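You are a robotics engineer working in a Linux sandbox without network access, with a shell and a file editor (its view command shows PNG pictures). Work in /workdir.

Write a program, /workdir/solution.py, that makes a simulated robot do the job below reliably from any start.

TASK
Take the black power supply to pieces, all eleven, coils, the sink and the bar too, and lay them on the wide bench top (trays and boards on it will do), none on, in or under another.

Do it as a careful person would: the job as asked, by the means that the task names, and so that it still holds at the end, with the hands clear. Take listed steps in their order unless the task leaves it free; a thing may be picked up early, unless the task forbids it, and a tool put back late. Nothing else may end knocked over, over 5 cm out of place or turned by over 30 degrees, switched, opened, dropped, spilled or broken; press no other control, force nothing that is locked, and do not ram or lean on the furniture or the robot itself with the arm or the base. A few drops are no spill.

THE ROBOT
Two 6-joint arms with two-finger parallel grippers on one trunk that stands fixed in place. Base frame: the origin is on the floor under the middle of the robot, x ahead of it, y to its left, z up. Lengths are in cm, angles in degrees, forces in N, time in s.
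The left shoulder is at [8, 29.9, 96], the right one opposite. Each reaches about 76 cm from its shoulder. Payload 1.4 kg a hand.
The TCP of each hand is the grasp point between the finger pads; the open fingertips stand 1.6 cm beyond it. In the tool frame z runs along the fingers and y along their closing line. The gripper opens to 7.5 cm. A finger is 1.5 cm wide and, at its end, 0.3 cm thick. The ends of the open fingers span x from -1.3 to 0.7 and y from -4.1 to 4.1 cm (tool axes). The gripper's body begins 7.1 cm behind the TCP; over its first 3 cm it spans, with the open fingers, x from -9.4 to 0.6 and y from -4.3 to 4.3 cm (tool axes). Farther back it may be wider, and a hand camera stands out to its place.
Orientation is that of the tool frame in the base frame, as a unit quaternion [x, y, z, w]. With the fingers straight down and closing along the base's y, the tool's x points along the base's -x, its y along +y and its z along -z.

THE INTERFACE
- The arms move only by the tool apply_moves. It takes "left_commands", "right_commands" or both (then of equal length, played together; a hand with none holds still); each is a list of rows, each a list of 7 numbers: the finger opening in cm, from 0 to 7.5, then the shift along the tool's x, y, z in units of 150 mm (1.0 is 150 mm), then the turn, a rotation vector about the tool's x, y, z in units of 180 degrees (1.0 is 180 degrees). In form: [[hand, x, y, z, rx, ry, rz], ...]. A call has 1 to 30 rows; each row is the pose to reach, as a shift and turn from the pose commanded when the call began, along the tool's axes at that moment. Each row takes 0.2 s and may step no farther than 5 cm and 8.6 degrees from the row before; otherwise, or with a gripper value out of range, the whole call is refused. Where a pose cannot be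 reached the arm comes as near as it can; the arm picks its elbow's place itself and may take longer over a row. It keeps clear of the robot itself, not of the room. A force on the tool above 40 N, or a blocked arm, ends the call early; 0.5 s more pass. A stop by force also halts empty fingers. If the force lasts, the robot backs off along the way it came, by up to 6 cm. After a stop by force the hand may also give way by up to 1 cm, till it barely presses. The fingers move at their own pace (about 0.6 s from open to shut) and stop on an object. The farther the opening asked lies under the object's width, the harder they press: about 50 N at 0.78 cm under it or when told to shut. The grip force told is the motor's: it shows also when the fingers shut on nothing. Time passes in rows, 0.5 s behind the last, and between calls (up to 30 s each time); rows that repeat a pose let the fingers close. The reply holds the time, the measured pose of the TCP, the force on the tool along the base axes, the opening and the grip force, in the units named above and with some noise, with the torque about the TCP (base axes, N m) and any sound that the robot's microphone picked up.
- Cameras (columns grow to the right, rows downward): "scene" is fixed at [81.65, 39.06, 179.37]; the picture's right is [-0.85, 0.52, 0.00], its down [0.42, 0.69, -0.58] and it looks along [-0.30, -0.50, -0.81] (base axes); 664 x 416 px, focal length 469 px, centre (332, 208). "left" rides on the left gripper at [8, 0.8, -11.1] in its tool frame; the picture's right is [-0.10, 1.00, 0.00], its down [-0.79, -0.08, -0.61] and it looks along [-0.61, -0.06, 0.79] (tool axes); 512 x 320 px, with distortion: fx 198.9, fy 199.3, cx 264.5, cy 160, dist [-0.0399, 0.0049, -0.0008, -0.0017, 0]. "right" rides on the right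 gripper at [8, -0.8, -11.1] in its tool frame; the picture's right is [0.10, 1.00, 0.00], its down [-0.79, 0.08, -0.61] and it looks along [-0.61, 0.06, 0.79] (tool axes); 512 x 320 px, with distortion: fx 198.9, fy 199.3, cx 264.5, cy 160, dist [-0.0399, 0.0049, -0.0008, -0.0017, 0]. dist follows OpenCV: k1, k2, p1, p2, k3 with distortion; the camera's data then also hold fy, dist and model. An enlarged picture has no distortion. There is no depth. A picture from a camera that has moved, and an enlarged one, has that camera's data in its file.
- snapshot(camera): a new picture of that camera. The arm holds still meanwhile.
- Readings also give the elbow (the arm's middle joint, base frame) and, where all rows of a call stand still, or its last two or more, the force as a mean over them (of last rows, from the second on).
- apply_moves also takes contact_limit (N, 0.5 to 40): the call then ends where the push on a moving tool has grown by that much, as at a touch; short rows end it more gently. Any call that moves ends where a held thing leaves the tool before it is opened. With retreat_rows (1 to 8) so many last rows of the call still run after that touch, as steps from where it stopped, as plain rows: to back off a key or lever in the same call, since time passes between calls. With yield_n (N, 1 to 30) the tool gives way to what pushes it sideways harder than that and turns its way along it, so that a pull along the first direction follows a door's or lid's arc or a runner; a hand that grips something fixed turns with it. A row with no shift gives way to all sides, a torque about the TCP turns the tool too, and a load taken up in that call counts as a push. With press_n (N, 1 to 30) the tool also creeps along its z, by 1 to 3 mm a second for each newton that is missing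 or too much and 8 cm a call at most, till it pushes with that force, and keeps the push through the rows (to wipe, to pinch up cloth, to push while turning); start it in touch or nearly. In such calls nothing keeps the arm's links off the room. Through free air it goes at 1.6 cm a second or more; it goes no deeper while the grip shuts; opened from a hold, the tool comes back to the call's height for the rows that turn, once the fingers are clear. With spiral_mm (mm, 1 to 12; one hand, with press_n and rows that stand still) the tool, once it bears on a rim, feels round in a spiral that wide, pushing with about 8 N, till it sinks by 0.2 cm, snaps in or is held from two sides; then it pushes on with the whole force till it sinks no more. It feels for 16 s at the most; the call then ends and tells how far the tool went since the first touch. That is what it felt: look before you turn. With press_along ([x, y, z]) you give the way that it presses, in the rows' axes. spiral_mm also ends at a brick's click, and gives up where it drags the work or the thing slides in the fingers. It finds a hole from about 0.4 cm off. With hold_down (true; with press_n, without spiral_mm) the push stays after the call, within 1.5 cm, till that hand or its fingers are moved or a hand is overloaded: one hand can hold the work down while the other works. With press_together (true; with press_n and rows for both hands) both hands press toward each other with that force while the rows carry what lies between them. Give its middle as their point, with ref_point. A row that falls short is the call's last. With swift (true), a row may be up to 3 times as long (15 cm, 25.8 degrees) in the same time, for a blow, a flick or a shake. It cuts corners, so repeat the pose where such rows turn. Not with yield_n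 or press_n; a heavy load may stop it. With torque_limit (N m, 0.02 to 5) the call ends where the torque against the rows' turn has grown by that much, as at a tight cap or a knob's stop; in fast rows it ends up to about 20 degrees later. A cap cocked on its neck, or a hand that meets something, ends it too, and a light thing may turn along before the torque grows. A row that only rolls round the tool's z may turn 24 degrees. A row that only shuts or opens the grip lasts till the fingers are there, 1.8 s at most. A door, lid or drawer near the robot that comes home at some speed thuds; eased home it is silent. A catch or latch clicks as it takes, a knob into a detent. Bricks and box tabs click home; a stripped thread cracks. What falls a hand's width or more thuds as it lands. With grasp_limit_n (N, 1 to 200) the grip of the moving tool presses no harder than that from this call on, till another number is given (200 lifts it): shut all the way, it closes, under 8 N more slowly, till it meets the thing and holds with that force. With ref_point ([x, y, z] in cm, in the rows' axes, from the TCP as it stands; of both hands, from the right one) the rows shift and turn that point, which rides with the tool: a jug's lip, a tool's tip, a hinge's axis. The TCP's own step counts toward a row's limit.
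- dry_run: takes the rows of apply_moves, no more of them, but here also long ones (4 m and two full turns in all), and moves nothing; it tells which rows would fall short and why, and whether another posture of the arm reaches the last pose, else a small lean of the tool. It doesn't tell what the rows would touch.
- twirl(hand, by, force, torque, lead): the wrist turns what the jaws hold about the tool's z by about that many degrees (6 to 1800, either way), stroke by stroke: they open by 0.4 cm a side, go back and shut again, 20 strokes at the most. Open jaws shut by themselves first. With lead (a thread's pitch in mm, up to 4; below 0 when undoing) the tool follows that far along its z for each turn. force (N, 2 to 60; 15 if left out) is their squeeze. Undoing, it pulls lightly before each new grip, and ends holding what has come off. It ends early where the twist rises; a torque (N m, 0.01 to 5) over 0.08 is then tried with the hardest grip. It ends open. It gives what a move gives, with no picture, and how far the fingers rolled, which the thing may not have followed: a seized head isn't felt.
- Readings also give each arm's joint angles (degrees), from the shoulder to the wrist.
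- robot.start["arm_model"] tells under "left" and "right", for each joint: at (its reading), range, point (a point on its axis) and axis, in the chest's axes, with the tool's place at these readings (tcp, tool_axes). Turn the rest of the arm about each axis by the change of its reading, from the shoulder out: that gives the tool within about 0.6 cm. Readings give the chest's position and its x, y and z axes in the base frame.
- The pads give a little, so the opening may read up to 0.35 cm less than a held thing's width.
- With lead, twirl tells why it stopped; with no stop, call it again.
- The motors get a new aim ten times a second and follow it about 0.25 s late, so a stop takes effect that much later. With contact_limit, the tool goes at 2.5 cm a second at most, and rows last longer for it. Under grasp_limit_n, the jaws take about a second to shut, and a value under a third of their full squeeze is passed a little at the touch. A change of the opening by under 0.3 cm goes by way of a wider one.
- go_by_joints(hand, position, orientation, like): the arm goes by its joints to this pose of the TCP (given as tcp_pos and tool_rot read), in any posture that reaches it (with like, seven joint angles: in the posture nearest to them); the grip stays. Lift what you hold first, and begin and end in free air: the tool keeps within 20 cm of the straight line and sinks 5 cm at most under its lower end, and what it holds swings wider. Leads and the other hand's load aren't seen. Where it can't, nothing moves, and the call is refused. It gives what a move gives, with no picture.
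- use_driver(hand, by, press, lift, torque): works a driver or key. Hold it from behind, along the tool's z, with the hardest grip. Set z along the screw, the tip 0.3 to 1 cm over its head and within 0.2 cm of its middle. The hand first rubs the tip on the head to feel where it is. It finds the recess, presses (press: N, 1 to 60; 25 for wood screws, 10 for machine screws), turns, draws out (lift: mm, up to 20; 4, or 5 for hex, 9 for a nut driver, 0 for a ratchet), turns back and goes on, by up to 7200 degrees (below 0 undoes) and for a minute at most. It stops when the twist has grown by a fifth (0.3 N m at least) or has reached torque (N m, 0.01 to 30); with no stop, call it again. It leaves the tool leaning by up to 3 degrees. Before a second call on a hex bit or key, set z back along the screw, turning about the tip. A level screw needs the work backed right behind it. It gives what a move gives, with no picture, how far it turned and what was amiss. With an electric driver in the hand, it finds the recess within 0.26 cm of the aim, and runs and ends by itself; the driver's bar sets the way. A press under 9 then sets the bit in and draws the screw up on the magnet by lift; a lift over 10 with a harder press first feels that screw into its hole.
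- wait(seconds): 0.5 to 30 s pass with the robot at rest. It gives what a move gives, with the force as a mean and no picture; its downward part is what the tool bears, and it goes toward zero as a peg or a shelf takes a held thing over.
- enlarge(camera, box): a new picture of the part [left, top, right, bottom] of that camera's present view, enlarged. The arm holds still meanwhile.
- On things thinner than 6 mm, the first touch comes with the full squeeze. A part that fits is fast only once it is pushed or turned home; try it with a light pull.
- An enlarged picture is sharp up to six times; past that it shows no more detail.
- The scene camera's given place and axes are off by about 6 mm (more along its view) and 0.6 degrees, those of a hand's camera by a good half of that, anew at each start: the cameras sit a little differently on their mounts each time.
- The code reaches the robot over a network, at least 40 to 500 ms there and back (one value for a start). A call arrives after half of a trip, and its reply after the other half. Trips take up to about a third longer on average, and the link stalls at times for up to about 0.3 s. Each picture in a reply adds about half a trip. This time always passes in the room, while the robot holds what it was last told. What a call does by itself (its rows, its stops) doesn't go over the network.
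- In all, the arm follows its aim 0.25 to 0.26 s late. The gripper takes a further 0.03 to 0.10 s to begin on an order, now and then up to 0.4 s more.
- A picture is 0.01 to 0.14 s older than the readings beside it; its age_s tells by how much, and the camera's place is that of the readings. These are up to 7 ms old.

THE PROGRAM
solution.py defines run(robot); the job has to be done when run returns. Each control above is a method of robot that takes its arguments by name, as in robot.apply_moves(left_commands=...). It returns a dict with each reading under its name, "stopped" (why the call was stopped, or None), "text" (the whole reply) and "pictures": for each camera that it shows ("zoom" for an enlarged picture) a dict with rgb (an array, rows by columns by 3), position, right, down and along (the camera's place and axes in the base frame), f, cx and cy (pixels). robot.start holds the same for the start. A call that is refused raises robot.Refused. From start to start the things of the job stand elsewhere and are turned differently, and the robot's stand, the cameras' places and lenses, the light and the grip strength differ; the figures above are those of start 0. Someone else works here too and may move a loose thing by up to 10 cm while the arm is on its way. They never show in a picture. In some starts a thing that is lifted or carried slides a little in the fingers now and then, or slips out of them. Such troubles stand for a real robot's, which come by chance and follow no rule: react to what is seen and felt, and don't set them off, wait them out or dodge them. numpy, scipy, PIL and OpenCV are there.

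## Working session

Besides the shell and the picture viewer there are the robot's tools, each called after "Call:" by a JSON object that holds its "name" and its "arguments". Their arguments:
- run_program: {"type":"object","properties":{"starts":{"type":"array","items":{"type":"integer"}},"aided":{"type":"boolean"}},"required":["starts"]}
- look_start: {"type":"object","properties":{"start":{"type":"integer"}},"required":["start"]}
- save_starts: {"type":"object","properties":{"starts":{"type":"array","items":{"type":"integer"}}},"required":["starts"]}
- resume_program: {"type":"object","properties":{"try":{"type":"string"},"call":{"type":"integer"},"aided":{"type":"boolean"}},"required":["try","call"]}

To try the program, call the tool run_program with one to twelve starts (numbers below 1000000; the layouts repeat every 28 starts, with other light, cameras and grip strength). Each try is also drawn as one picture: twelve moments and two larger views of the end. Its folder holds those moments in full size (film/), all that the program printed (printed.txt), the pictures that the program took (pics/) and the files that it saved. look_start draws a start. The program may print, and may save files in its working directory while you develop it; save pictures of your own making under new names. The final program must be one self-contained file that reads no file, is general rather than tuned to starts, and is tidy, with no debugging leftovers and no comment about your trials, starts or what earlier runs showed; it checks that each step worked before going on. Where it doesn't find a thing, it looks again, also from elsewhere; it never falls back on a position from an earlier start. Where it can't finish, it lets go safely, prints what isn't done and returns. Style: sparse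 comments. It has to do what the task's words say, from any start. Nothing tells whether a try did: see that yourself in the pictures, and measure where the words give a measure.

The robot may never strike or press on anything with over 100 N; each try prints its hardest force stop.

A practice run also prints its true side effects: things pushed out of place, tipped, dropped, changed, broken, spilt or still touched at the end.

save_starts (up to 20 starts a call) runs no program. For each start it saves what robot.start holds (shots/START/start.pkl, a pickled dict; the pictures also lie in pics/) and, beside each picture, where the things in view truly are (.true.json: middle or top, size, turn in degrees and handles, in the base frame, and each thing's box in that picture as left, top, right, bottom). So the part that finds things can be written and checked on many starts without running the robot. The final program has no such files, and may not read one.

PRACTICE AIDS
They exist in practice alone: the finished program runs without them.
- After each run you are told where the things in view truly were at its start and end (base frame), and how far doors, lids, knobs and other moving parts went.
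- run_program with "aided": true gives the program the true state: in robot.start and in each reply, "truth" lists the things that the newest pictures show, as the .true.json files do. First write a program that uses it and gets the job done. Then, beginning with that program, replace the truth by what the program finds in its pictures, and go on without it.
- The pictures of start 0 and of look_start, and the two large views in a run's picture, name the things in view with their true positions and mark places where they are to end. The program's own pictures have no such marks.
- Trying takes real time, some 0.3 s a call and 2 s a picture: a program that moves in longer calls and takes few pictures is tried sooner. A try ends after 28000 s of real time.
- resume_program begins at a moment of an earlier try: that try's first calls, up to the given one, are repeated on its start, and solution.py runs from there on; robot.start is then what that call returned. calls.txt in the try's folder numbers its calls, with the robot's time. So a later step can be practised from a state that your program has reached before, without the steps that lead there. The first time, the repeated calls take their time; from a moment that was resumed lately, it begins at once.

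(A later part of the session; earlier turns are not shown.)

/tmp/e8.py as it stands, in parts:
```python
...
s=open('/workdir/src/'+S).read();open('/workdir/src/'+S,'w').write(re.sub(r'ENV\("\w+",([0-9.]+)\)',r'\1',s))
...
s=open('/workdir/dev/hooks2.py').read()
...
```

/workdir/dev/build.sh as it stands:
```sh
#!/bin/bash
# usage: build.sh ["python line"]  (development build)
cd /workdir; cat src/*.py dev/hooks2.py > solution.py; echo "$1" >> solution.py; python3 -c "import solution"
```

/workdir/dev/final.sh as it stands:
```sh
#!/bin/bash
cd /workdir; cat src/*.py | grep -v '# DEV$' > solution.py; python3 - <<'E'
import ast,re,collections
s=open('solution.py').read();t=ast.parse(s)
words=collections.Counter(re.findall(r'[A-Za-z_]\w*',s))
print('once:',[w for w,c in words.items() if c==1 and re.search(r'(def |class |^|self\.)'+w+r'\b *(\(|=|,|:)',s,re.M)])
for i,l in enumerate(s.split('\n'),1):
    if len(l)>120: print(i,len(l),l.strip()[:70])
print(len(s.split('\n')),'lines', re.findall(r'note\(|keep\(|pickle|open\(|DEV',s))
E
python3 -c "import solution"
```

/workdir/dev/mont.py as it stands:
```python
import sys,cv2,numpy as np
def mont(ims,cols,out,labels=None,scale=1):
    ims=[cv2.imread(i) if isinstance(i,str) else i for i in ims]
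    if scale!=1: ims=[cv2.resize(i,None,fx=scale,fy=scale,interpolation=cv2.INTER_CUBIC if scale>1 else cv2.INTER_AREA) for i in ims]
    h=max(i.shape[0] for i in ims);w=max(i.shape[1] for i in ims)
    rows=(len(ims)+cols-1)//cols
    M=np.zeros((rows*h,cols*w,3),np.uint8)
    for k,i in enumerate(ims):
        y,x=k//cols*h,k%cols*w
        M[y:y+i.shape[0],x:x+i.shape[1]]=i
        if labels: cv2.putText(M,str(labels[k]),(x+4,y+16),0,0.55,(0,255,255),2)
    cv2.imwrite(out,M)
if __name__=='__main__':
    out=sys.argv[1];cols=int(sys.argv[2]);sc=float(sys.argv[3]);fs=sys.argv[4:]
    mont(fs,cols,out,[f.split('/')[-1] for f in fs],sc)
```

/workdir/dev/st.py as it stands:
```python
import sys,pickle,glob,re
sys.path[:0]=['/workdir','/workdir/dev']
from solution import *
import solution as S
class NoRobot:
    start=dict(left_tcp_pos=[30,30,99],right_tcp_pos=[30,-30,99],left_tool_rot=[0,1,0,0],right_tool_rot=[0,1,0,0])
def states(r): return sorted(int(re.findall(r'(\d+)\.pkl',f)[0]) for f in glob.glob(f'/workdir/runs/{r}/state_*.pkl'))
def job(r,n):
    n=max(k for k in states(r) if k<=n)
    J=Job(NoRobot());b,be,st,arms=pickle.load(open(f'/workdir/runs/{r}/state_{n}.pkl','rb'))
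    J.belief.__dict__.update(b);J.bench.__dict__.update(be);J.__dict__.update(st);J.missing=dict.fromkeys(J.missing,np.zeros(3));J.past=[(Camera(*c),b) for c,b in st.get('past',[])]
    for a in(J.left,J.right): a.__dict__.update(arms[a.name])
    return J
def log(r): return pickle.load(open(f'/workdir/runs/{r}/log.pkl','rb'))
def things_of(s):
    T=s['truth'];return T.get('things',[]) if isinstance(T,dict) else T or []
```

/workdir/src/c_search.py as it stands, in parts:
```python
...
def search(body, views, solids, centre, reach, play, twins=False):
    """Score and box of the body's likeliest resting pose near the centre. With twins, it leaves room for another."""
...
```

View /workdir/viz/a.png

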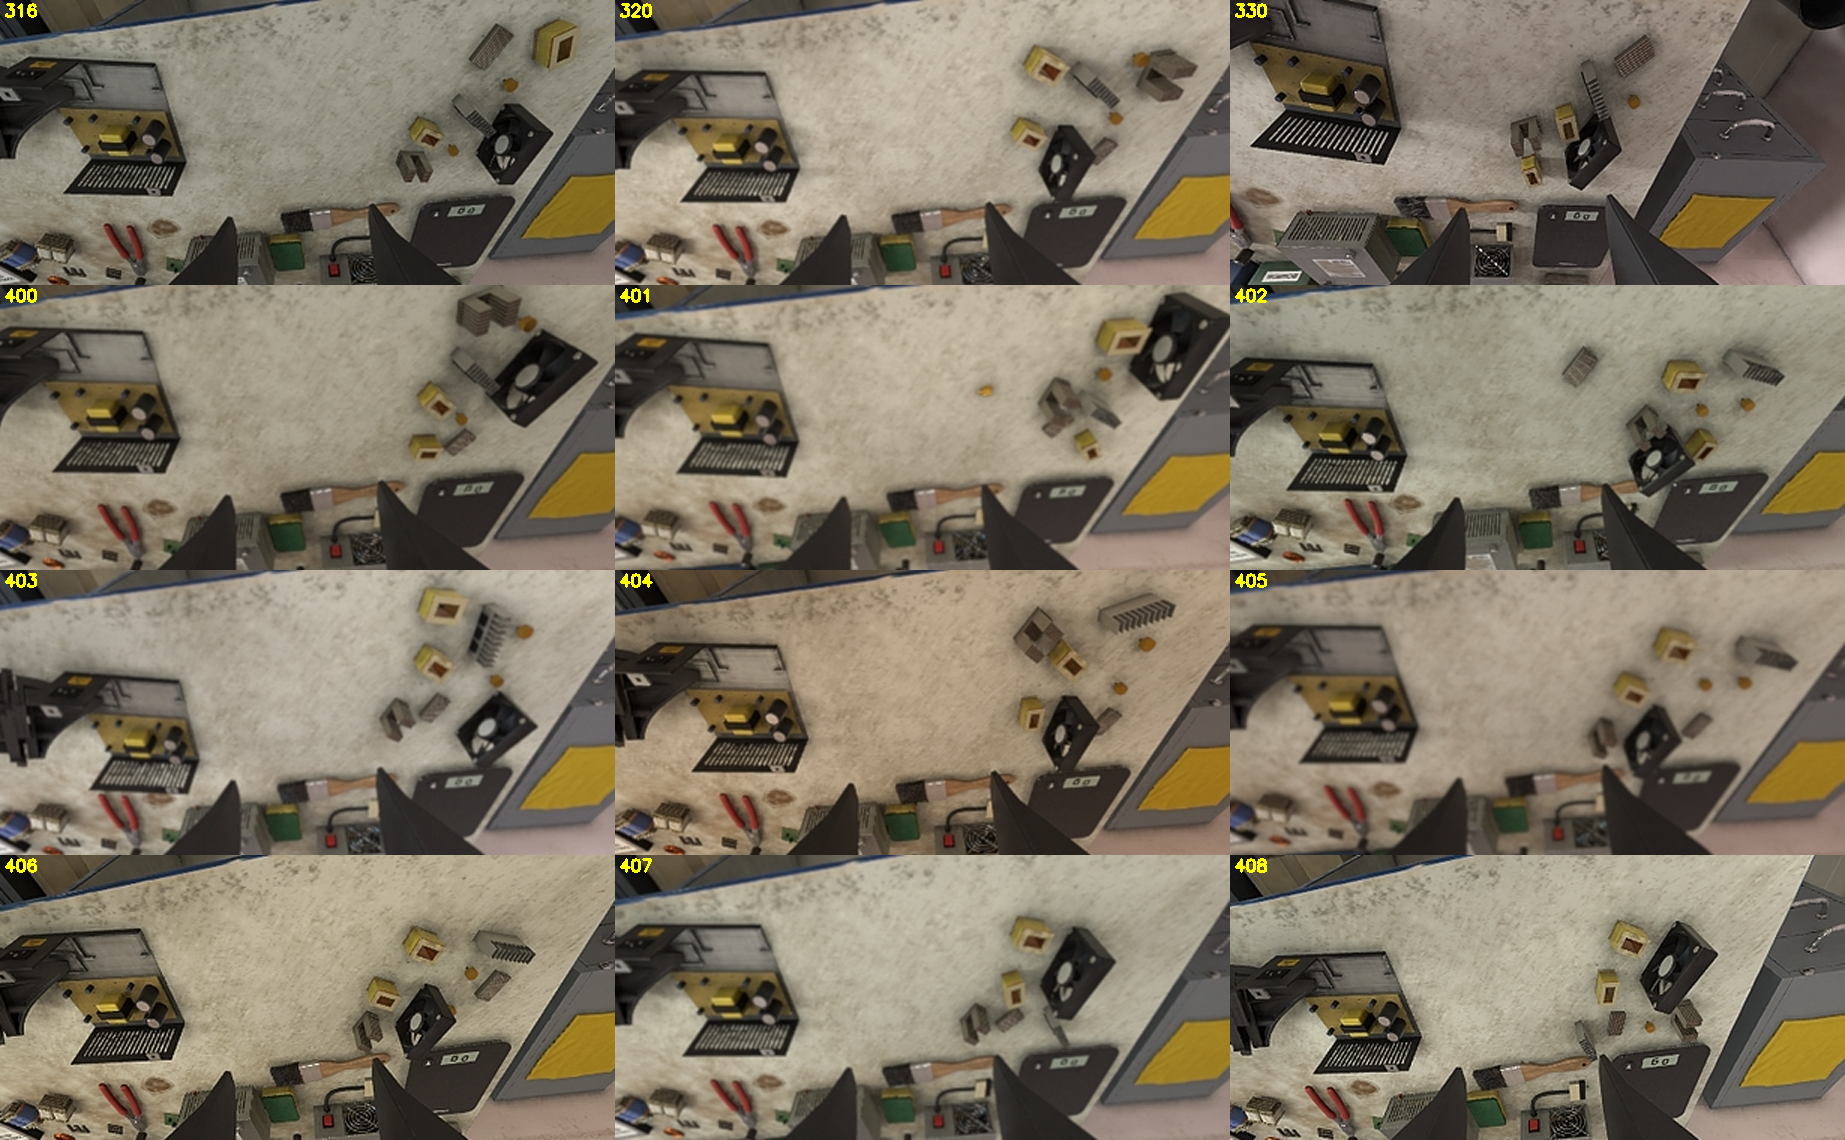

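```bash
cd /workdir && dev/final.sh && cp solution.py dev/final_053.py && cp -r src dev/src_053 && dev/build.sh "LIMIT=2000"
```

```text
once: []
2054 lines []
```

Call:
{"name": "run_program", "arguments": {"starts": [409,410,411,412,413,414,415,416,417,418,419,420]}}

```text
start 409: the program ran to its end; ended at 675 s after 373 calls; force stops 0; side effects: none; picture: runs/054_start409/film.png
truly, at the start (base frame, cm): wide bench top top [60.0, -7.0, 76.0], turned -90.0 degrees; black supply chassis middle [49.5, 3.4, 80.1], turned -95.0 degrees; dusty supply fan middle [44.3, 6.9, 80.2], turned -95.0 degrees; black supply hood middle [49.5, 3.4, 81.4], turned -95.0 degrees; brass hood screw middle [56.1, 7.8, 84.9], turned -95.0 degrees; brass hood screw middle [42.8, -1.0, 84.9], turned -95.0 degrees
truly, at the end (base frame, cm): wide bench top top [60.0, -7.0, 76.0], turned -90.0 degrees; black supply chassis middle [48.8, 4.5, 80.1], turned -92.0 degrees; supply circuit board middle [46.8, 21.7, 77.9], turned -93.0 degrees; dusty supply fan middle [54.3, 46.1, 80.0], turned -14.0 degrees; leaved steel core middle [60.0, 31.6, 78.5], turned -64.0 degrees; taped choke coil middle [50.8, 39.8, 77.8], turned -14.0 degrees; leaved steel bar middle [57.3, 37.6, 76.6], turned -14.0 degrees; black supply hood middle [52.2, -53.5, 81.1], turned -174.0 degrees; brass hood screw middle [52.2, 51.8, 77.1], turned -24.0 degrees; brass hood screw middle [47.1, 52.4, 77.1], turned 66.0 degrees
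truly, parts that move: scrap scale tare button slides from 0 (shut) to 2 (open) mm: -0 at the start, -0 to -0 on the way, -0 at the end; supply rocker switch turns from -11 (shut) to 11 (open) degrees: -11 at the start, -11 to -11 on the way, -11 at the end; supply fan wheel turns from 0 (shut) to 360 (open) degrees: 0 at the start, 0 to 0 on the way, 0 at the end; dead supply fan wheel turns from 0 (shut) to 360 (open) degrees: 0 at the start, 0 to 0 on the way, 0 at the end
 0.60 surprise 38.9 [ 0.65 -0.5  -0.22]
[359 644] pull 2.5777692692765584 0.2048136728868002 [ 0.7 -0.4 -9.4] 3.56
[360 646] >> heard: pop
[360 646] pull 0.9969506265126995 2.984619618720515 [-0.4  0.9 -1.9] 3.56
[364 658] lay board [47.   22.   78.85] turn [0. 0. 0.]
[366 663] down [0.09 0.   0.01] [ 0.  -0.2  0.7] 3.56
[370 668] register board 2.37 [-0.3 -0.3  0. ]
Done.
[373 675] end wall 863

start 410: the program ran to its end; ended at 655 s after 407 calls; force stops 0; side effects: none; picture: runs/054_start410/film.png
truly, at the start (base frame, cm): wide bench top top [65.0, 3.0, 76.0], turned -90.0 degrees; black supply chassis middle [53.8, 22.9, 80.1], turned -72.0 degrees; dusty supply fan middle [47.7, 24.0, 80.2], turned -72.0 degrees; black supply hood middle [53.8, 22.9, 81.4], turned -72.0 degrees; brass hood screw middle [58.2, 29.5, 84.9], turned -72.0 degrees; brass hood screw middle [49.5, 16.2, 84.9], turned -72.0 degrees
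truly, at the end (base frame, cm): wide bench top top [65.0, 3.0, 76.0], turned -90.0 degrees; black supply chassis middle [52.5, 14.4, 80.1], turned -95.0 degrees; supply circuit board middle [50.9, 30.4, 77.9], turned -96.0 degrees; dusty supply fan middle [55.2, 58.9, 80.0], turned 13.0 degrees; leaved steel core middle [50.9, 48.3, 78.5], turned -47.0 degrees; taped choke coil middle [59.4, 49.2, 77.8], turned -47.0 degrees; black supply hood middle [57.6, -40.7, 81.1], turned 113.0 degrees; brass hood screw middle [51.3, 62.8, 77.1], turned -27.0 degrees; brass hood screw middle [48.4, 58.4, 76.7], turned -167.0 degrees
truly, parts that move: scrap scale tare button slides from 0 (shut) to 2 (open) mm: -0 at the start, -0 to -0 on the way, -0 at the end; supply rocker switch turns from -11 (shut) to 11 (open) degrees: -11 at the start, -11 to -11 on the way, -11 at the end; supply fan wheel turns from 0 (shut) to 360 (open) degrees: 0 at the start, 0 to 0 on the way, 0 at the end
re 0.62 surprise 36.0 [ 0.64 -0.45 -0.15]
[393 626] pull 2.574309681557665 0.21485219588880966 [ 0.6 -0.2 -9.7] 3.57
[394 628] >> heard: pop
[394 628] pull 0.9521994054412204 3.0391311943162265 [ 0.5 -0.2 -2.6] 3.55
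[398 639] lay board [51.   31.   78.93] turn [0. 0. 0.]
[400 645] down [ 0.12 -0.    0.12] [ 0.9 -0.8 -0.1] 3.55
[404 650] register board 2.10 [0. 0. 0.]
Done.
[407 655] end wall 879

start 411: the program ran to its end; ended at 614 s after 369 calls; force stops 0; side effects: none; picture: runs/054_start411/film.png
truly, at the start (base frame, cm): wide bench top top [50.0, -2.0, 76.0], turned -90.0 degrees; black supply chassis middle [44.3, 13.4, 80.1], turned -129.0 degrees; supply circuit board middle [45.9, 12.1, 78.7], turned -129.0 degrees; dusty supply fan middle [41.9, 19.2, 80.2], turned -129.0 degrees; black supply hood middle [44.3, 13.4, 81.4], turned -129.0 degrees; brass hood screw middle [52.3, 13.4, 84.9], turned -129.0 degrees; brass hood screw middle [36.3, 13.4, 84.9], turned -129.0 degrees; thumb screw middle [64.2, 15.0, 84.9], turned -90.0 degrees; dust brush middle [60.0, 33.0, 76.8], turned -86.0 degrees; choke core middle [60.6, -24.7, 77.8], turned -125.0 degrees
truly, at the end (base frame, cm): wide bench top top [50.0, -2.0, 76.0], turned -90.0 degrees; black supply chassis middle [41.1, 3.2, 80.1], turned -98.0 degrees; supply circuit board middle [36.5, 21.0, 77.9], turned -90.0 degrees; comb heat sink middle [44.0, 57.7, 78.4], turned -81.0 degrees; dusty supply fan middle [50.3, 51.0, 80.0], turned 49.0 degrees; leaved steel core middle [47.2, 42.8, 78.5], turned -41.0 degrees; taped choke coil middle [34.9, 48.1, 77.8], turned -21.0 degrees; taped choke coil middle [41.0, 45.8, 77.8], turned -40.0 degrees; black supply hood middle [42.2, -54.7, 81.1], turned 179.0 degrees; brass hood screw middle [44.5, 52.8, 77.1], turned 19.0 degrees; brass hood screw middle [39.5, 53.0, 77.1], turned -169.0 degrees; dust brush middle [60.0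, 33.0, 76.8], turned -86.0 degrees; choke core middle [61.5, -34.2, 77.8], turned -70.0 degrees; copper coil middle [61.5, -32.9, 77.8], turned -70.0 degrees; copper coil middle [60.2, -26.0, 77.8], turned -125.0 degrees; copper coil middle [62.3, -35.2, 77.8], turned -70.0 degrees
truly, parts that move: scrap scale tare button slides from 0 (shut) to 2 (open) mm: -0 at the start, -0 to -0 on the way, -0 at the end; supply rocker switch turns from -11 (shut) to 11 (open) degrees: -11 at the start, -11 to -11 on the way, -11 at the end; supply fan wheel turns from 0 (shut) to 360 (open) degrees: 0 at the start, 0 to 0 on the way, 0 at the end
 surprise 22.9 [ 0.24 -0.42 -0.2 ]
[355 585] pull 2.6127114269704634 0.18936146248340435 [ 1.8 -1.3 -9.4] 3.56
[356 587] >> heard: pop
[356 587] pull 0.40375201831569996 3.598108683971205 [ 0.2 -0.1 -0.8] 3.56
[360 597] lay board [36.   21.   78.94] turn [-0.  0. 10.]
[362 603] down [0.01 0.03 0.13] [-0.7 -0.8  5.1] 3.56
[366 608] register board 2.37 [0.   0.15 0.  ]
Done.
[369 614] end wall 818

start 412: the program ran to its end; ended at 649 s after 393 calls; force stops 0; side effects: none; picture: runs/054_start412/film.png
truly, at the start (base frame, cm): wide bench top top [60.0, -12.0, 76.0], turned -90.0 degrees; black supply chassis middle [50.1, 8.0, 80.1], turned -88.0 degrees; dusty supply fan middle [44.5, 10.8, 80.2], turned -88.0 degrees; black supply hood middle [50.1, 8.0, 81.4], turned -88.0 degrees; brass hood screw middle [56.1, 13.2, 84.9], turned -88.0 degrees
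truly, at the end (base frame, cm): wide bench top top [60.0, -12.0, 76.0], turned -90.0 degrees; black supply chassis middle [47.9, 6.7, 80.1], turned -94.0 degrees; supply circuit board middle [46.5, 24.2, 77.9], turned -85.0 degrees; comb heat sink middle [57.5, 43.3, 78.4], turned -86.0 degrees; dusty supply fan middle [47.5, 45.0, 80.0], turned -36.0 degrees; leaved steel core middle [50.7, 35.3, 78.5], turned -36.0 degrees; taped choke coil middle [44.2, 38.6, 77.8], turned -16.0 degrees; taped choke coil middle [56.3, 32.5, 77.8], turned -26.0 degrees; leaved steel bar middle [56.5, 38.4, 76.6], turned -6.0 degrees; black supply hood middle [52.0, -52.5, 81.1], turned -177.0 degrees; brass hood screw middle [59.0, 47.4, 77.1], turned -44.0 degrees
truly, parts that move: scrap scale tare button slides from 0 (shut) to 2 (open) mm: -0 at the start, -0 to -0 on the way, -0 at the end; supply rocker switch turns from -11 (shut) to 11 (open) degrees: -11 at the start, -11 to -11 on the way, -11 at the end; supply fan wheel turns from 0 (shut) to 360 (open) degrees: 0 at the start, 0 to 0 on the way, 0 at the end
urprise 41.9 [ 0.66 -0.46 -0.23]
[379 619] pull 2.6561452452166776 0.11875389253600588 [ 0.8 -0.3 -9.1] 3.55
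[380 621] >> heard: pop
[380 621] pull 0.8347286553065629 3.127758662384352 [-0.7  0.6 -2. ] 3.55
[384 632] lay board [47.  24.  78.8] turn [ 0. -0. 10.]
[386 638] down [ 0.08 -0.01  0.08] [-1.  -1.   2.6] 3.55
[390 642] register board 2.00 [-0.15 -0.3   0.  ]
Done.
[393 648] end wall 862

start 413: the program ran to its end; ended at 642 s after 382 calls; force stops 0; side effects: none; picture: runs/054_start413/film.png
truly, at the start (base frame, cm): wide bench top top [60.0, -7.0, 76.0], turned -90.0 degrees; black supply chassis middle [56.0, 15.0, 80.1], turned -103.0 degrees; supply circuit board middle [57.9, 14.5, 78.7], turned -103.0 degrees; dusty supply fan middle [51.3, 19.2, 80.2], turned -103.0 degrees; black supply hood middle [56.0, 15.0, 81.4], turned -103.0 degrees; brass hood screw middle [63.1, 18.5, 84.9], turned -103.0 degrees; brass hood screw middle [48.8, 11.5, 84.9], turned -103.0 degrees
truly, at the end (base frame, cm): wide bench top top [60.0, -7.0, 76.0], turned -90.0 degrees; black supply chassis middle [48.3, 4.7, 80.1], turned -96.0 degrees; supply circuit board middle [50.0, 19.0, 77.9], turned 172.0 degrees; dusty supply fan middle [54.7, 45.4, 80.0], turned -16.0 degrees; leaved steel core middle [52.1, 36.7, 78.5], turned -69.0 degrees; taped choke coil middle [47.0, 40.5, 77.8], turned -29.0 degrees; taped choke coil middle [57.8, 38.8, 77.8], turned -99.0 degrees; black supply hood middle [50.9, -55.1, 81.1], turned -179.0 degrees; brass hood screw middle [49.0, 52.6, 77.1], turned 171.0 degrees
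truly, parts that move: supply rocker switch turns from -11 (shut) to 11 (open) degrees: -11 at the start, -11 to -11 on the way, -11 at the end; supply fan wheel turns from 0 (shut) to 360 (open) degrees: 0 at the start, 0 to 0 on the way, 0 at the end; scrap scale tare button slides from 0 (shut) to 2 (open) mm: -0 at the start, -0 to -0 on the way, -0 at the end
7015 [  0.5   0.1 -10.2] 3.55
[368 612] pull 3.666875160756561 0.35907681258612456 [  1.1  -1.5 -12.7] 3.55
[369 613] >> heard: pop
[369 613] pull 1.7060907475488278 3.5403482883427273 [-0.9  0.6 -2.8] 3.55
[373 624] lay board [49.   19.   79.16] turn [  0.  -0. -90.]
[375 630] down [0.25 0.19 0.61] [-0.1 -0.7  4.4] 3.55
[379 636] register board 2.63 [0.15 0.45 0.  ]
Done.
[382 642] end wall 843

start 414: the program ran to its end; ended at 861 s after 424 calls; force stops 0; side effects: none; picture: runs/054_start414/film.png
truly, at the start (base frame, cm): wide bench top top [65.0, -12.0, 76.0], turned -90.0 degrees; black supply chassis middle [52.6, 10.7, 80.1], turned -100.0 degrees; dusty supply fan middle [47.7, 14.6, 80.2], turned -100.0 degrees; black supply hood middle [52.6, 10.7, 81.4], turned -100.0 degrees; brass hood screw middle [59.6, 14.5, 84.9], turned -100.0 degrees; brass hood screw middle [45.6, 6.9, 84.9], turned -100.0 degrees
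truly, at the end (base frame, cm): wide bench top top [65.0, -12.0, 76.0], turned -90.0 degrees; black supply chassis middle [51.5, 11.7, 80.1], turned -96.0 degrees; supply circuit board middle [51.4, 28.4, 77.9], turned -77.0 degrees; comb heat sink middle [52.8, 44.3, 78.4], turned -78.0 degrees; dusty supply fan middle [60.1, 44.2, 80.0], turned -28.0 degrees; leaved steel core middle [61.5, 35.1, 78.5], turned -88.0 degrees; taped choke coil middle [57.1, 38.6, 77.8], turned -28.0 degrees; taped choke coil middle [66.3, 35.2, 77.8], turned 2.0 degrees; leaved steel bar middle [48.6, 48.5, 76.6], turned -78.0 degrees; black supply hood middle [57.4, -44.7, 81.1], turned 113.0 degrees; brass hood screw middle [61.4, 48.7, 77.1], turned 33.0 degrees; brass hood screw middle [53.5, 48.9, 77.1], turned 161.0 degrees
truly, parts that move: supply rocker switch turns from -11 (shut) to 11 (open) degrees: -11 at the start, -11 to -11 on the way, -11 at the end; scrap scale tare button slides from 0 (shut) to 2 (open) mm: -0 at the start, -0 to -0 on the way, -0 at the end; supply fan wheel turns from 0 (shut) to 360 (open) degrees: 0 at the start, 0 to 0 on the way, 0 at the end
841854 [ 1.2 -0.4 -8.8] 3.56
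[410 827] pull 3.5634368918114205 0.4945189212868968 [  1.4   0.6 -11.8] 3.56
[411 829] >> heard: pop
[411 829] pull 1.7218110000409865 3.5468575152630706 [-1.2 -0.5 -1.5] 3.56
[415 841] lay board [50.   29.   79.13] turn [ 0.  0. 20.]
[417 848] down [0.18 0.15 0.21] [-1.4 -0.8  1.3] 3.56
[421 853] register board 2.11 [-0.15 -0.3   0.  ]
Done.
[424 861] end wall 1026

start 415: the program ran to its end; ended at 609 s after 365 calls; force stops 0; side effects: none; picture: runs/054_start415/film.png
truly, at the start (base frame, cm): wide bench top top [50.0, -7.0, 76.0], turned -90.0 degrees; black supply chassis middle [39.4, 6.5, 80.1], turned -53.0 degrees; dusty supply fan middle [33.2, 5.6, 80.2], turned -53.0 degrees; black supply hood middle [39.4, 6.5, 81.4], turned -53.0 degrees; brass hood screw middle [41.3, 14.2, 84.9], turned -53.0 degrees; brass hood screw middle [37.4, -1.2, 84.9], turned -53.0 degrees; thumb screw middle [64.2, 10.0, 84.9], turned -90.0 degrees; dust brush middle [60.0, 28.0, 76.8], turned -86.0 degrees
truly, at the end (base frame, cm): wide bench top top [50.0, -7.0, 76.0], turned -90.0 degrees; black supply chassis middle [41.8, 2.9, 80.1], turned -96.0 degrees; supply circuit board middle [39.8, 19.6, 77.9], turned -37.0 degrees; leaved steel core middle [46.3, 33.6, 78.5], turned -28.0 degrees; taped choke coil middle [38.8, 41.0, 77.8], turned -18.0 degrees; taped choke coil middle [46.6, 39.4, 78.6], turned -98.0 degrees; leaved steel bar middle [49.6, 39.3, 76.6], turned -31.0 degrees; black supply hood middle [40.7, -51.5, 81.1], turned -178.0 degrees; brass hood screw middle [43.6, 51.2, 77.1], turned 23.0 degrees; brass hood screw middle [38.5, 51.3, 77.1], turned -168.0 degrees; copper coil middle [60.2, -31.0, 77.8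], turned -125.0 degrees; choke core middle [61.5, -39.2, 77.8], turned -70.0 degrees; choke core middle [60.6, -29.7, 77.8], turned -125.0 degrees; scrap scale tare button middle [60.4, 46.0, 77.9], slid to -0.0 (shut 0.0, open 0.2); copper coil middle [61.5, -37.9, 77.8], turned -70.0 degrees; dust brush middle [60.0, 28.0, 76.8], turned -86.0 degrees
truly, parts that move: scrap scale tare button slides from 0 (shut) to 2 (open) mm: -0 at the start, -0 to -0 on the way, -0 at the end; supply rocker switch turns from -11 (shut) to 11 (open) degrees: -11 at the start, -11 to -11 on the way, -11 at the end
ise 48.8 [ 0.72 -0.58 -0.25]
[351 580] pull 2.574711884192979 0.23829342464543402 [  0.9  -1.6 -10.6] 3.56
[352 582] >> heard: pop
[352 582] pull 1.356531381032056 2.670865155346519 [-0.4  0.2 -2.9] 3.56
[356 593] lay board [40.   20.   79.04] turn [-0. -0. 60.]
[358 598] down [ 0.   -0.05  0.03] [ 0.7 -1.1  4.9] 3.56
[362 603] register board 2.44 [ 0.   -0.15  0.  ]
Done.
[365 609] end wall 846

start 416: the program ran to its end; ended at 681 s after 383 calls; force stops 0; side effects: none; picture: runs/054_start416/film.png
truly, at the start (base frame, cm): wide bench top top [55.0, -17.0, 76.0], turned -90.0 degrees; black supply chassis middle [47.7, -1.2, 80.1], turned -110.0 degrees; dusty supply fan middle [43.6, 3.6, 80.2], turned -110.0 degrees; black supply hood middle [47.7, -1.2, 81.4], turned -110.0 degrees; brass hood screw middle [55.3, 1.4, 84.9], turned -110.0 degrees; brass hood screw middle [40.2, -3.7, 84.9], turned -110.0 degrees; scrap scale tare button middle [65.4, 36.0, 77.9], slid to -0.0 (shut 0.0, open 0.2)
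truly, at the end (base frame, cm): wide bench top top [55.0, -17.0, 76.0], turned -90.0 degrees; black supply chassis middle [43.5, 0.6, 80.1], turned -96.0 degrees; supply circuit board middle [44.8, 14.8, 77.9], turned 172.0 degrees; comb heat sink middle [57.9, 37.7, 78.4], turned -99.0 degrees; dusty supply fan middle [48.2, 39.6, 80.0], turned -39.0 degrees; leaved steel core middle [58.0, 24.9, 78.5], turned -79.0 degrees; taped choke coil middle [43.6, 35.6, 77.8], turned -38.0 degrees; taped choke coil middle [49.0, 30.9, 77.8], turned -48.0 degrees; leaved steel bar middle [55.1, 31.9, 76.6], turned -58.0 degrees; black supply hood middle [46.5, -55.1, 81.1], turned -178.0 degrees; brass hood screw middle [58.0, 42.2, 77.1], turned -19.0 degrees; brass hood screw middle [52.8, 42.0, 77.1], turned 171.0 degrees; copper coil middle [65.2, -41.0, 77.8], turned -125.0 degrees; choke core middle [65.5, -39.7, 77.8], turned -125.0 degrees; scrap scale tare button middle [65.4, 36.0, 77.9], slid to -0.0 (shut 0.0, open 0.2); copper coil middle [66.6, -38.9, 77.8], turned -125.0 degrees
truly, parts that move: scrap scale tare button slides from 0 (shut) to 2 (open) mm: -0 at the start, -0 to -0 on the way, -0 at the end; supply rocker switch turns from -11 (shut) to 11 (open) degrees: -11 at the start, -11 to -11 on the way, -11 at the end; supply fan wheel turns from 0 (shut) to 360 (open) degrees: 0 at the start, 0 to 0 on the way, 0 at the end
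surprise 37.0 [ 0.59 -0.52 -0.25]
[369 649] pull 2.5841490690005884 0.2058781923505535 [ 0.2 -0.8 -9.1] 3.56
[370 650] >> heard: pop
[370 650] pull 0.8719675713127657 3.120608981301004 [ 0.5 -0.4 -1.9] 3.56
[374 661] lay board [45.   15.   78.95] turn [ -0.  -0. -90.]
[376 669] down [ 0.04 -0.05  0.07] [1.1 0.  1.1] 3.56
[380 674] register board 2.73 [0.15 0.3  0.  ]
Done.
[383 681] end wall 878

start 417: the program ran to its end; ended at 891 s after 444 calls; force stops 0; side effects: none; picture: runs/054_start417/film.png
truly, at the start (base frame, cm): wide bench top top [60.0, -17.0, 76.0], turned -90.0 degrees; black supply chassis middle [54.0, 8.0, 80.1], turned -100.0 degrees; dusty supply fan middle [49.1, 11.9, 80.2], turned -100.0 degrees; black supply hood middle [54.0, 8.0, 81.4], turned -100.0 degrees; brass hood screw middle [60.9, 11.8, 84.9], turned -100.0 degrees; brass hood screw middle [47.0, 4.1, 84.9], turned -100.0 degrees
truly, at the end (base frame, cm): wide bench top top [60.0, -17.0, 76.0], turned -90.0 degrees; black supply chassis middle [47.0, 3.9, 80.1], turned -97.0 degrees; supply circuit board middle [50.1, 17.4, 77.9], turned 172.0 degrees; comb heat sink middle [57.1, 37.2, 78.4], turned -89.0 degrees; dusty supply fan middle [47.5, 39.3, 80.0], turned -39.0 degrees; leaved steel core middle [43.6, 33.3, 78.5], turned -109.0 degrees; taped choke coil middle [49.4, 31.1, 77.8], turned -92.0 degrees; taped choke coil middle [61.1, 25.0, 77.8], turned -88.0 degrees; leaved steel bar middle [54.5, 30.4, 76.6], turned -59.0 degrees; black supply hood middle [50.6, -47.2, 81.1], turned -178.0 degrees; brass hood screw middle [58.2, 42.7, 77.1], turned 20.0 degrees
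truly, parts that move: scrap scale tare button slides from 0 (shut) to 2 (open) mm: -0 at the start, -0 to -0 on the way, -0 at the end; supply rocker switch turns from -11 (shut) to 11 (open) degrees: -11 at the start, -11 to -11 on the way, -11 at the end; supply fan wheel turns from 0 (shut) to 360 (open) degrees: 0 at the start, 0 to 0 on the way, 0 at the end
ise 23.3 [ 0.59 -0.14  0.01]
[430 855] pull 2.5808176505105394 0.2176666996578973 [ 0.1 -0.1 -9. ] 3.55
[431 856] >> heard: pop
[431 856] pull 1.9773706796046753 2.0447605240078843 [-0.4  0.1 -3.3] 3.53
[435 869] lay board [50.   18.   78.98] turn [  0.  -0. -90.]
[437 876] down [ 0.03 -0.    0.01] [-0.1  0.   0.1] 3.53
[441 883] register board 2.70 [0.45 0.3  0.  ]
Done.
[444 890] end wall 1036

start 418: the program ran to its end; ended at 672 s after 365 calls; force stops 0; side effects: none; picture: runs/054_start418/film.png
truly, at the start (base frame, cm): wide bench top top [45.0, -7.0, 76.0], turned -90.0 degrees; black supply chassis middle [37.7, 15.7, 80.1], turned -88.0 degrees; dusty supply fan middle [32.1, 18.5, 80.2], turned -88.0 degrees; black supply hood middle [37.7, 15.7, 81.4], turned -88.0 degrees; brass hood screw middle [43.7, 21.0, 84.9], turned -88.0 degrees; brass hood screw middle [31.7, 10.5, 84.9], turned -88.0 degrees; thumb screw middle [59.2, 10.0, 84.9], turned -90.0 degrees; dust brush middle [55.0, 28.0, 76.8], turned -86.0 degrees; sponge middle [64.5, 18.0, 77.6]; supply hood middle [65.0, 5.0, 80.4], turned -90.0 degrees; pliers middle [60.4, -17.8, 76.8], turned -15.0 degrees; sleeved loom middle [63.9, 29.6, 76.8]; dead supply board middle [64.5, 5.0, 79.2], turned -90.0 degrees; scrap scale tare button middle [55.4, 46.0, 77.9], slid to -0.0 (shut 0.0, open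 0.2); mended supply connector middle [62.5, 36.0, 76.5], turned 0.0 degrees; choke core middle [55.6, -29.7, 77.8], turned -125.0 degrees
truly, at the end (base frame, cm): wide bench top top [45.0, -7.0, 76.0], turned -90.0 degrees; black supply chassis middle [42.6, 3.4, 80.1], turned -97.0 degrees; supply circuit board middle [30.7, 19.7, 77.9], turned -89.0 degrees; comb heat sink middle [38.8, 45.5, 78.4], turned -30.0 degrees; dusty supply fan middle [42.1, 51.3, 80.0], turned -29.0 degrees; leaved steel core middle [34.9, 40.6, 78.5], turned -40.0 degrees; taped choke coil middle [28.4, 42.9, 77.8], turned -20.0 degrees; taped choke coil middle [41.9, 39.8, 77.8], turned -100.0 degrees; black supply hood middle [35.4, -48.2, 81.1], turned -180.0 degrees; brass hood screw middle [34.5, 52.6, 77.1], turned 92.0 degrees; brass hood screw middle [29.3, 52.7, 77.1], turned -158.0 degrees; scrap scale tare button middle [55.4, 46.0, 77.9], slid to -0.0 (shut 0.0, open 0.2); copper coil middle [55.2, -31.0, 77.8], turned -125.0 degrees; choke core middle [56.5, -39.2, 77.8], turned -70.0 degrees; copper coil middle [56.5, -37.9, 77.8], turned -70.0 degrees; choke core middle [55.6, -29.7, 77.8], turned -125.0 degrees
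truly, parts that move: scrap scale tare button slides from 0 (shut) to 2 (open) mm: -0 at the start, -0 to -0 on the way, -0 at the end; supply rocker switch turns from -11 (shut) to 11 (open) degrees: -11 at the start, -11 to -11 on the way, -11 at the end
.   20.   78.95] turn [-0.  0. 10.]
[357 660] >> left hand out of reach, approached as far as the arm can: row 7 (row 7: the arm would meet the robot's body; short by 0.3 cm and 0.0 degrees)
[357 660] down [-0.13  0.08  0.3 ] [-1.9  0.1  6.8] 3.54
[360 665] miss left True 0.25 0.2
[361 666] renewed False [0.01 0.02 0.25]
[362 666] register board 2.60 [-0.9 -0.3  0. ]
Done.
[365 672] end wall 854

start 419: the program ran to its end; ended at 653 s after 373 calls; force stops 0; side effects: none; picture: runs/054_start419/film.png
truly, at the start (base frame, cm): wide bench top top [50.0, -2.0, 76.0], turned -90.0 degrees; black supply chassis middle [37.9, 10.2, 80.1], turned -91.0 degrees; black supply hood middle [37.9, 10.2, 81.4], turned -91.0 degrees; brass hood screw middle [44.2, 15.1, 84.9], turned -91.0 degrees; brass hood screw middle [31.6, 5.2, 84.9], turned -91.0 degrees; dust brush middle [60.0, 33.0, 76.8], turned -86.0 degrees; supply hood middle [70.0, 10.0, 80.4], turned -90.0 degrees; choke core middle [60.6, -24.7, 77.8], turned -125.0 degrees; pliers middle [65.4, -12.8, 76.8], turned -15.0 degrees; copper coil middle [60.2, -26.0, 77.8], turned -125.0 degrees
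truly, at the end (base frame, cm): wide bench top top [50.0, -2.0, 76.0], turned -90.0 degrees; black supply chassis middle [41.7, 2.7, 80.1], turned -99.0 degrees; supply circuit board middle [39.3, 19.9, 77.9], turned -39.0 degrees; comb heat sink middle [32.7, 52.0, 78.4], turned 10.0 degrees; dusty supply fan middle [43.9, 51.3, 80.0], turned -29.0 degrees; leaved steel core middle [48.5, 41.6, 78.5], turned -100.0 degrees; taped choke coil middle [38.1, 47.0, 77.8], turned -20.0 degrees; taped choke coil middle [43.3, 43.7, 77.8], turned -20.0 degrees; black supply hood middle [41.2, -51.1, 81.1], turned 180.0 degrees; brass hood screw middle [36.9, 55.3, 77.1], turned 91.0 degrees; brass hood screw middle [44.0, 57.5, 77.1], turned -170.0 degrees; dust brush middle [60.0, 33.0, 76.8], turned -86.0 degrees; choke core middle [61.5, -34.2, 77.8], turned -70.0 degrees; copper coil middle [61.5, -32.9, 77.8], turned -70.0 degrees; scrap scale tare button middle [60.4, 51.0, 77.9], slid to -0.0 (shut 0.0, open 0.2); copper coil middle [60.2, -26.0, 77.8], turned -125.0 degrees
truly, parts that move: scrap scale tare button slides from 0 (shut) to 2 (open) mm: -0 at the start, -0 to -0 on the way, -0 at the end; supply rocker switch turns from -11 (shut) to 11 (open) degrees: -11 at the start, -11 to -11 on the way, -11 at the end; supply fan wheel turns from 0 (shut) to 360 (open) degrees: 0 at the start, 0 to 0 on the way, 0 at the end
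prise 38.6 [ 0.61 -0.54 -0.26]
[359 623] >> heard: pop
[359 623] pull 2.1637817091594798 0.6722850839174441 [ 0.5 -1.1 -4. ] 3.55
[360 625] pull 1.5352312263023578 2.506701548516702 [-0.7 -0.1 -1.7] 3.55
[364 636] lay board [39.   20.   79.25] turn [-0. -0. 60.]
[366 642] down [-0.12  0.04  0.04] [-0.2  1.1  2.8] 3.55
[370 647] register board 2.54 [ 0.15 -0.15  0.  ]
Done.
[373 653] end wall 875

start 420: the program ran to its end; ended at 737 s after 411 calls; force stops 0; side effects: none; picture: runs/054_start420/film.png
truly, at the start (base frame, cm): wide bench top top [55.0, -7.0, 76.0], turned -90.0 degrees; black supply chassis middle [49.2, 18.3, 80.1], turned -46.0 degrees; dusty supply fan middle [43.1, 16.6, 80.2], turned -46.0 degrees; black supply hood middle [49.2, 18.3, 81.4], turned -46.0 degrees; brass hood screw middle [50.1, 26.2, 84.9], turned -46.0 degrees; dust brush middle [65.0, 28.0, 76.8], turned -86.0 degrees; thumb screw middle [69.2, 10.0, 84.9], turned -90.0 degrees
truly, at the end (base frame, cm): wide bench top top [55.0, -7.0, 76.0], turned -90.0 degrees; black supply chassis middle [43.3, 3.4, 80.1], turned -98.0 degrees; supply circuit board middle [40.5, 20.9, 77.9], turned -89.0 degrees; dusty supply fan middle [53.6, 45.6, 80.0], turned -39.0 degrees; leaved steel core middle [51.7, 39.8, 78.5], turned -39.0 degrees; black supply hood middle [45.8, -55.1, 81.1], turned 179.0 degrees; brass hood screw middle [42.4, 52.2, 77.1], turned 0.0 degrees; copper coil middle [65.2, -31.0, 77.8], turned -125.0 degrees; choke core middle [66.5, -39.2, 77.8], turned -70.0 degrees; choke core middle [65.6, -29.7, 77.8], turned -125.0 degrees; copper coil middle [66.5, -37.9, 77.8], turned -70.0 degrees; dust brush middle [65.0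, 28.0, 76.8], turned -86.0 degrees; copper coil middle [67.3, -40.2, 77.8], turned -70.0 degrees; copper coil middle [66.6, -28.9, 77.8], turned -125.0 degrees
truly, parts that move: scrap scale tare button slides from 0 (shut) to 2 (open) mm: -0 at the start, -0 to -0 on the way, -0 at the end; supply rocker switch turns from -11 (shut) to 11 (open) degrees: -11 at the start, -11 to -11 on the way, -11 at the end; supply fan wheel turns from 0 (shut) to 360 (open) degrees: 0 at the start, 0 to 0 on the way, 0 at the end
ise 29.6 [ 0.51 -0.5  -0.22]
[397 707] pull 2.6236598078147466 0.18184370796261362 [  0.6  -0.4 -10.4] 3.52
[398 709] >> heard: pop
[398 709] pull 1.1250521347402724 2.8849088389306985 [-1.8  1.6 -2. ] 3.52
[402 720] lay board [40.   21.   78.96] turn [-0.  0. 10.]
[404 726] down [0.04 0.01 0.  ] [-0.9 -0.7  2. ] 3.52
[408 731] register board 2.31 [-0.15 -0.3   0.  ]
Done.
[411 737] end wall 982
```

```bash
cd /workdir; grep -H "TROUBLE" runs/054*/printed.txt | cut -c6-150; grep "=====\|lay\|down\|register\|locate\|area\|>> [^h]" runs/054_start415/printed.txt | cut -c1-130; cd dev; python3 - <<'E'
from st import *
from mont import mont
L=[s for s in log('054_start415') if s['tag'] in('register','survey')][-7:-1]
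mont([s['pic']['rgb'][...,::-1].copy() for s in L],3,'/workdir/viz/a.png',[f"{s['n']} {s['tag']}" for s in L],1)
E
```

```text
054_start414/printed.txt:[268 519] TROUBLE something is in the hand's way ['step:2030', 'take_out:1687', 'descend:1341'] w 2.46 0.01
054_start417/printed.txt:[262 500] TROUBLE the grip missed ['step:2030', 'take_out:1693', 'close_on:1346'] w 4.74 0.0
054_start420/printed.txt:[168 276] TROUBLE it slipped ['step:2026', 'lift_hood:1647', 'check_hold:1350'] w 7.48 0.02
[0 0] ===== prepare [0. 0. 0.]  wall 0
[20 27] area 936.0 2.8
[20 27] ===== far screw [ 39.11   6.88 -53.07]  wall 38
[81 114] lay far screw [43.   52.   78.53] turn [-0. -0. 60.]
[83 122] down [0.05 0.06 0.39] [-1.7 -0.1  3.5] 1.14
[87 128] register far screw 1.02 [ 0.3  -0.15  0.  ]
[87 128] ===== near screw [ 42.22   2.31 -98.29]  wall 175
[134 201] lay near screw [38.   52.   78.55] turn [-0.  0. 80.]
[136 210] down [-0.   -0.04  0.29] [-1.6 -1.3  3.3] 1.17
[140 215] register near screw 0.96 [ 0.15 -0.15  0.  ]
[140 215] ===== hood [ 42.13   2.25 -98.18]  wall 293
[166 254] lay hood [ 41.   -51.    86.35] turn [  0.   0. -80.]
[168 262] down [ 0.01 -0.27  0.22] [ 1.6  0.4 -0.3] 3.16
[172 266] register hood 1.22 [-0.3   0.45  0.  ]
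[173 269] ===== fan [ 42.99   2.21 -97.71]  wall 363
[204 318] lay fan [51.   51.   82.92] turn [ 0. -0. 50.]
[206 327] down [0.05 0.04 0.07] [1.9 0.6 3.5] 2.37
[210 332] register fan 1.64 [0. 0. 0.]
[210 332] ===== bar [ 42.89   2.07 -97.55]  wall 452
[225 355] lay bar [44.   46.   78.08] turn [-0. -0. 70.]
[227 364] down [ 0.14  0.07 -0.11] [1.1 0.3 2.6] 3.82
[231 369] register bar 2.07 [-0.15  0.    0.  ]
[231 369] ===== sink [ 42.9    1.97 -97.44]  wall 509
[248 394] lay sink [36.   48.   80.52] turn [  0.   0. -10.]
[250 403] down [0.25 0.12 0.58] [-0.9 -0.6  5.6] 1.11
[254 408] register sink 0.82 [-0.3  0.   0. ]
[254 408] ===== coils [ 42.9    1.98 -97.41]  wall 568
[270 438] lay coils [40.   41.   79.32] turn [ 0. -0. 80.]
[272 448] down [ 0.22  0.15 -0.06] [-0.4 -0.5 -0.5] 4.67
[274 451] ===== second coil [ 42.9    1.99 -97.4 ]  wall 631
[275 451] locate 0.50 [-0.19  0.06 -0.  ] -17.222258321215435
[278 456] locate 0.61 [ 0.07 -0.44 -0.  ] -17.22225832121541
[286 467] lay second coil [47.   40.   79.12] turn [ -0.  -0. -80.]
[288 474] down [0.33 0.19 1.25] [-2.4 -0.3  5.8] 3.51
[292 480] register second coil 0.70 [-0.6 -0.3  0. ]
[294 482] register coils 1.15 [-0.45  0.15  0.  ]
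[294 482] ===== core [ 42.9    1.99 -97.4 ]  wall 677
[313 512] lay core [46.   34.   80.43] turn [ 0.  0. 70.]
[315 519] down [ 0.37 -0.03 -0.05] [-0.1 -0.5 -1.2] 3.59
[319 524] register core 0.84 [-0.15  0.    0.  ]
[319 524] ===== board [ 42.89   1.98 -97.28]  wall 743
[356 593] lay board [40.   20.   79.04] turn [-0. -0. 60.]
[358 598] down [ 0.   -0.05  0.03] [ 0.7 -1.1  4.9] 3.56
[362 603] register board 2.44 [ 0.   -0.15  0.  ]
```

View /workdir/viz/a.png

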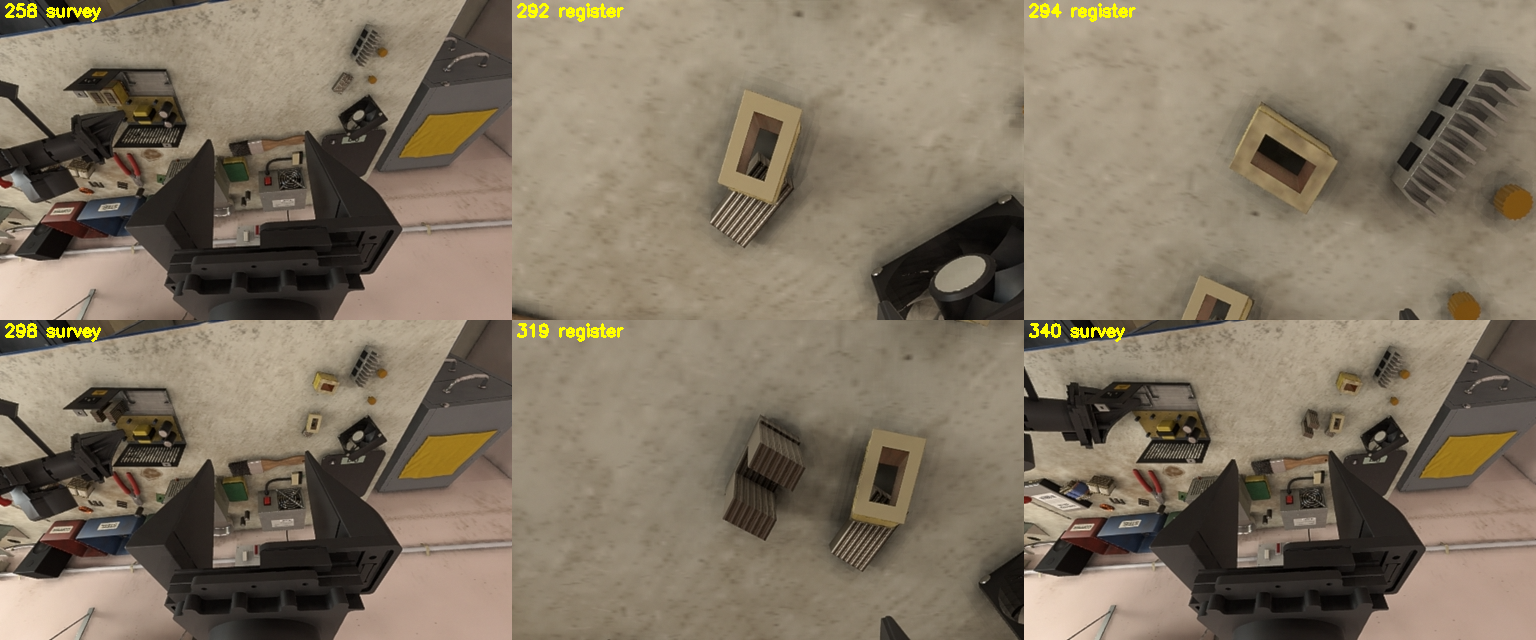

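```bash
cd /workdir && python3 - <<'E'
import glob,re,collections
import numpy as np
np.set_printoptions(precision=2,suppress=True,linewidth=200)
D=collections.defaultdict(list);G=collections.defaultdict(list)
for f in sorted(glob.glob('runs/0[345]*/printed.txt')):
    step=''
    for l in open(f):
        if '=====' in l: step=l.split('=====')[1].split('[')[0].strip()
        m=re.search(r'\] lay ([a-z ]+) \[',l)
        if m: name=m[1]
        m=re.search(r'\] down \[(.*?)\]',l)
        if m: D['recover' if step=='recover' else name].append(float(m[1].split()[2]))
        m=re.search(r'\] register ([a-z ]+) (\S+) \[',l)
        if m and step!='recover': G[m[1]].append(float(m[2]))
for k,v in D.items(): print(k,len(v),'med %.2f'%np.median(v),np.sort(v)[:2],np.sort(v)[-6:],'| reg',np.sort(G[k])[:6] if k in G else '', np.median(G[k]) if k in G else '')
E
grep -B12 "TROUBLE" runs/054_start414/printed.txt | cut -c1-200 | tail -6;  grep -B6 -A22 "TROUBLE" runs/054_start417/printed.txt | cut -c1-120 | grep -v "sight\|miss\|renew"
```

```text
far screw 74 med 0.09 [-0.36 -0.27] [0.35 0.35 0.36 0.37 0.39 0.47] | reg [0.46 0.83 0.93 0.93 0.93 0.96] 1.35
near screw 70 med 0.15 [-0.34 -0.27] [0.42 0.46 0.46 0.46 0.65 0.82] | reg [-0.12 -0.05  0.11  0.11  0.15  0.88] 1.1749999999999998
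hood 66 med 0.30 [-0.13 -0.11] [0.63 0.65 0.65 0.74 0.75 1.36] | reg [0.95 1.05 1.07 1.1  1.11 1.12] 1.4049999999999998
fan 66 med 0.07 [-0.25 -0.23] [0.29 0.32 0.44 0.46 0.55 0.76] | reg [1.44 1.48 1.5  1.5  1.51 1.52] 1.76
bar 65 med -0.11 [-0.45 -0.38] [0.02 0.03 0.1  0.1  0.16 0.19] | reg [1.14 1.16 1.33 1.55 1.6  1.69] 2.19
sink 64 med -0.03 [-0.39 -0.31] [0.29 0.33 0.4  0.49 0.58 1.53] | reg [0.7  0.71 0.74 0.74 0.78 0.78] 0.925
recover 58 med 0.14 [-0.41 -0.3 ] [1.43 1.56 2.   2.11 2.61 2.62] | reg  
core 61 med -0.06 [-0.28 -0.26] [0.13 0.13 0.14 0.16 0.16 0.22] | reg [0.46 0.48 0.49 0.5  0.51 0.61] 0.93
board 64 med 0.07 [-0.17 -0.11] [0.37 0.45 0.49 0.53 0.55 0.61] | reg [2.   2.04 2.05 2.06 2.07 2.07] 2.4299999999999997
coils 63 med -0.06 [-0.28 -0.27] [0.08 0.1  0.1  0.11 0.13 0.3 ] | reg [0.95 0.96 0.98 1.   1.   1.02] 1.24
second coil 60 med 0.00 [-0.17 -0.11] [0.26 0.29 0.32 0.45 0.58 1.25] | reg [0.7  0.85 0.94 0.94 0.94 0.95] 1.19
[255 495] ===== sink [ 51.52  10.77 -97.65]  wall 614
[257 500] sight l score 0.60 share 0.73 surprise 0.9 [-0.13  0.07 -0.02]
[261 508] sight l score 0.59 share 0.69 surprise 4.0 [ 0.17 -0.06  0.13]
[263 511] sight l score 0.44 share 0.65 surprise 1.5 [-0.07 -0.03  0.07]
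[267 519] short by [0.25 0.17 1.23] [-0.33 -0.95 -0.17] [ 2.  -0.9  0.4] [28.6 52.3  0.  62.3 40.8 97.1 18.7] [21.6 67.2  0.  69.1  3.5 46.  48.8]
[268 519] TROUBLE something is in the hand's way ['step:2030', 'take_out:1687', 'descend:1341'] w 2.46 0.01
[240 454] down [ 0.05  0.01 -0.08] [-0.8  0.  -0.2] 2.39
[244 459] register fan 1.70 [-0.15  0.    0.  ]
[244 459] ===== bar [ 48.09   2.89 -98.28]  wall 551
[269 517] ===== bar [ 48.09   2.77 -98.33]  wall 614
[285 552] held [-0.2   0.24  0.19] [-0.22  0.29 -0.15] [-0.2 -0.7 11.7] -6.069320314537933
[302 584] >> heard: pop
[302 584] pull 0.34320531011006494 2.462195134325029 [-0.1 -0.1 -0.1] 3.82
[303 585] lay bar [54.   31.   78.04] turn [ 0. -0. 40.]
[305 593] down [ 0.1   0.01 -0.28] [ 0.3 -0.4 -0.2] 3.82
[309 598] register bar 2.20 [-0.15  0.    0.  ]
[309 598] ===== sink [ 48.11   2.92 -98.43]  wall 721
[324 627] >> heard: pop
[324 627] pull 0.7564539037932292 2.052313339118541 [-1.1  1.1 -1.1] 1.11
[325 630] lay sink [57.   38.   80.85] turn [-0.  0. 10.]
```

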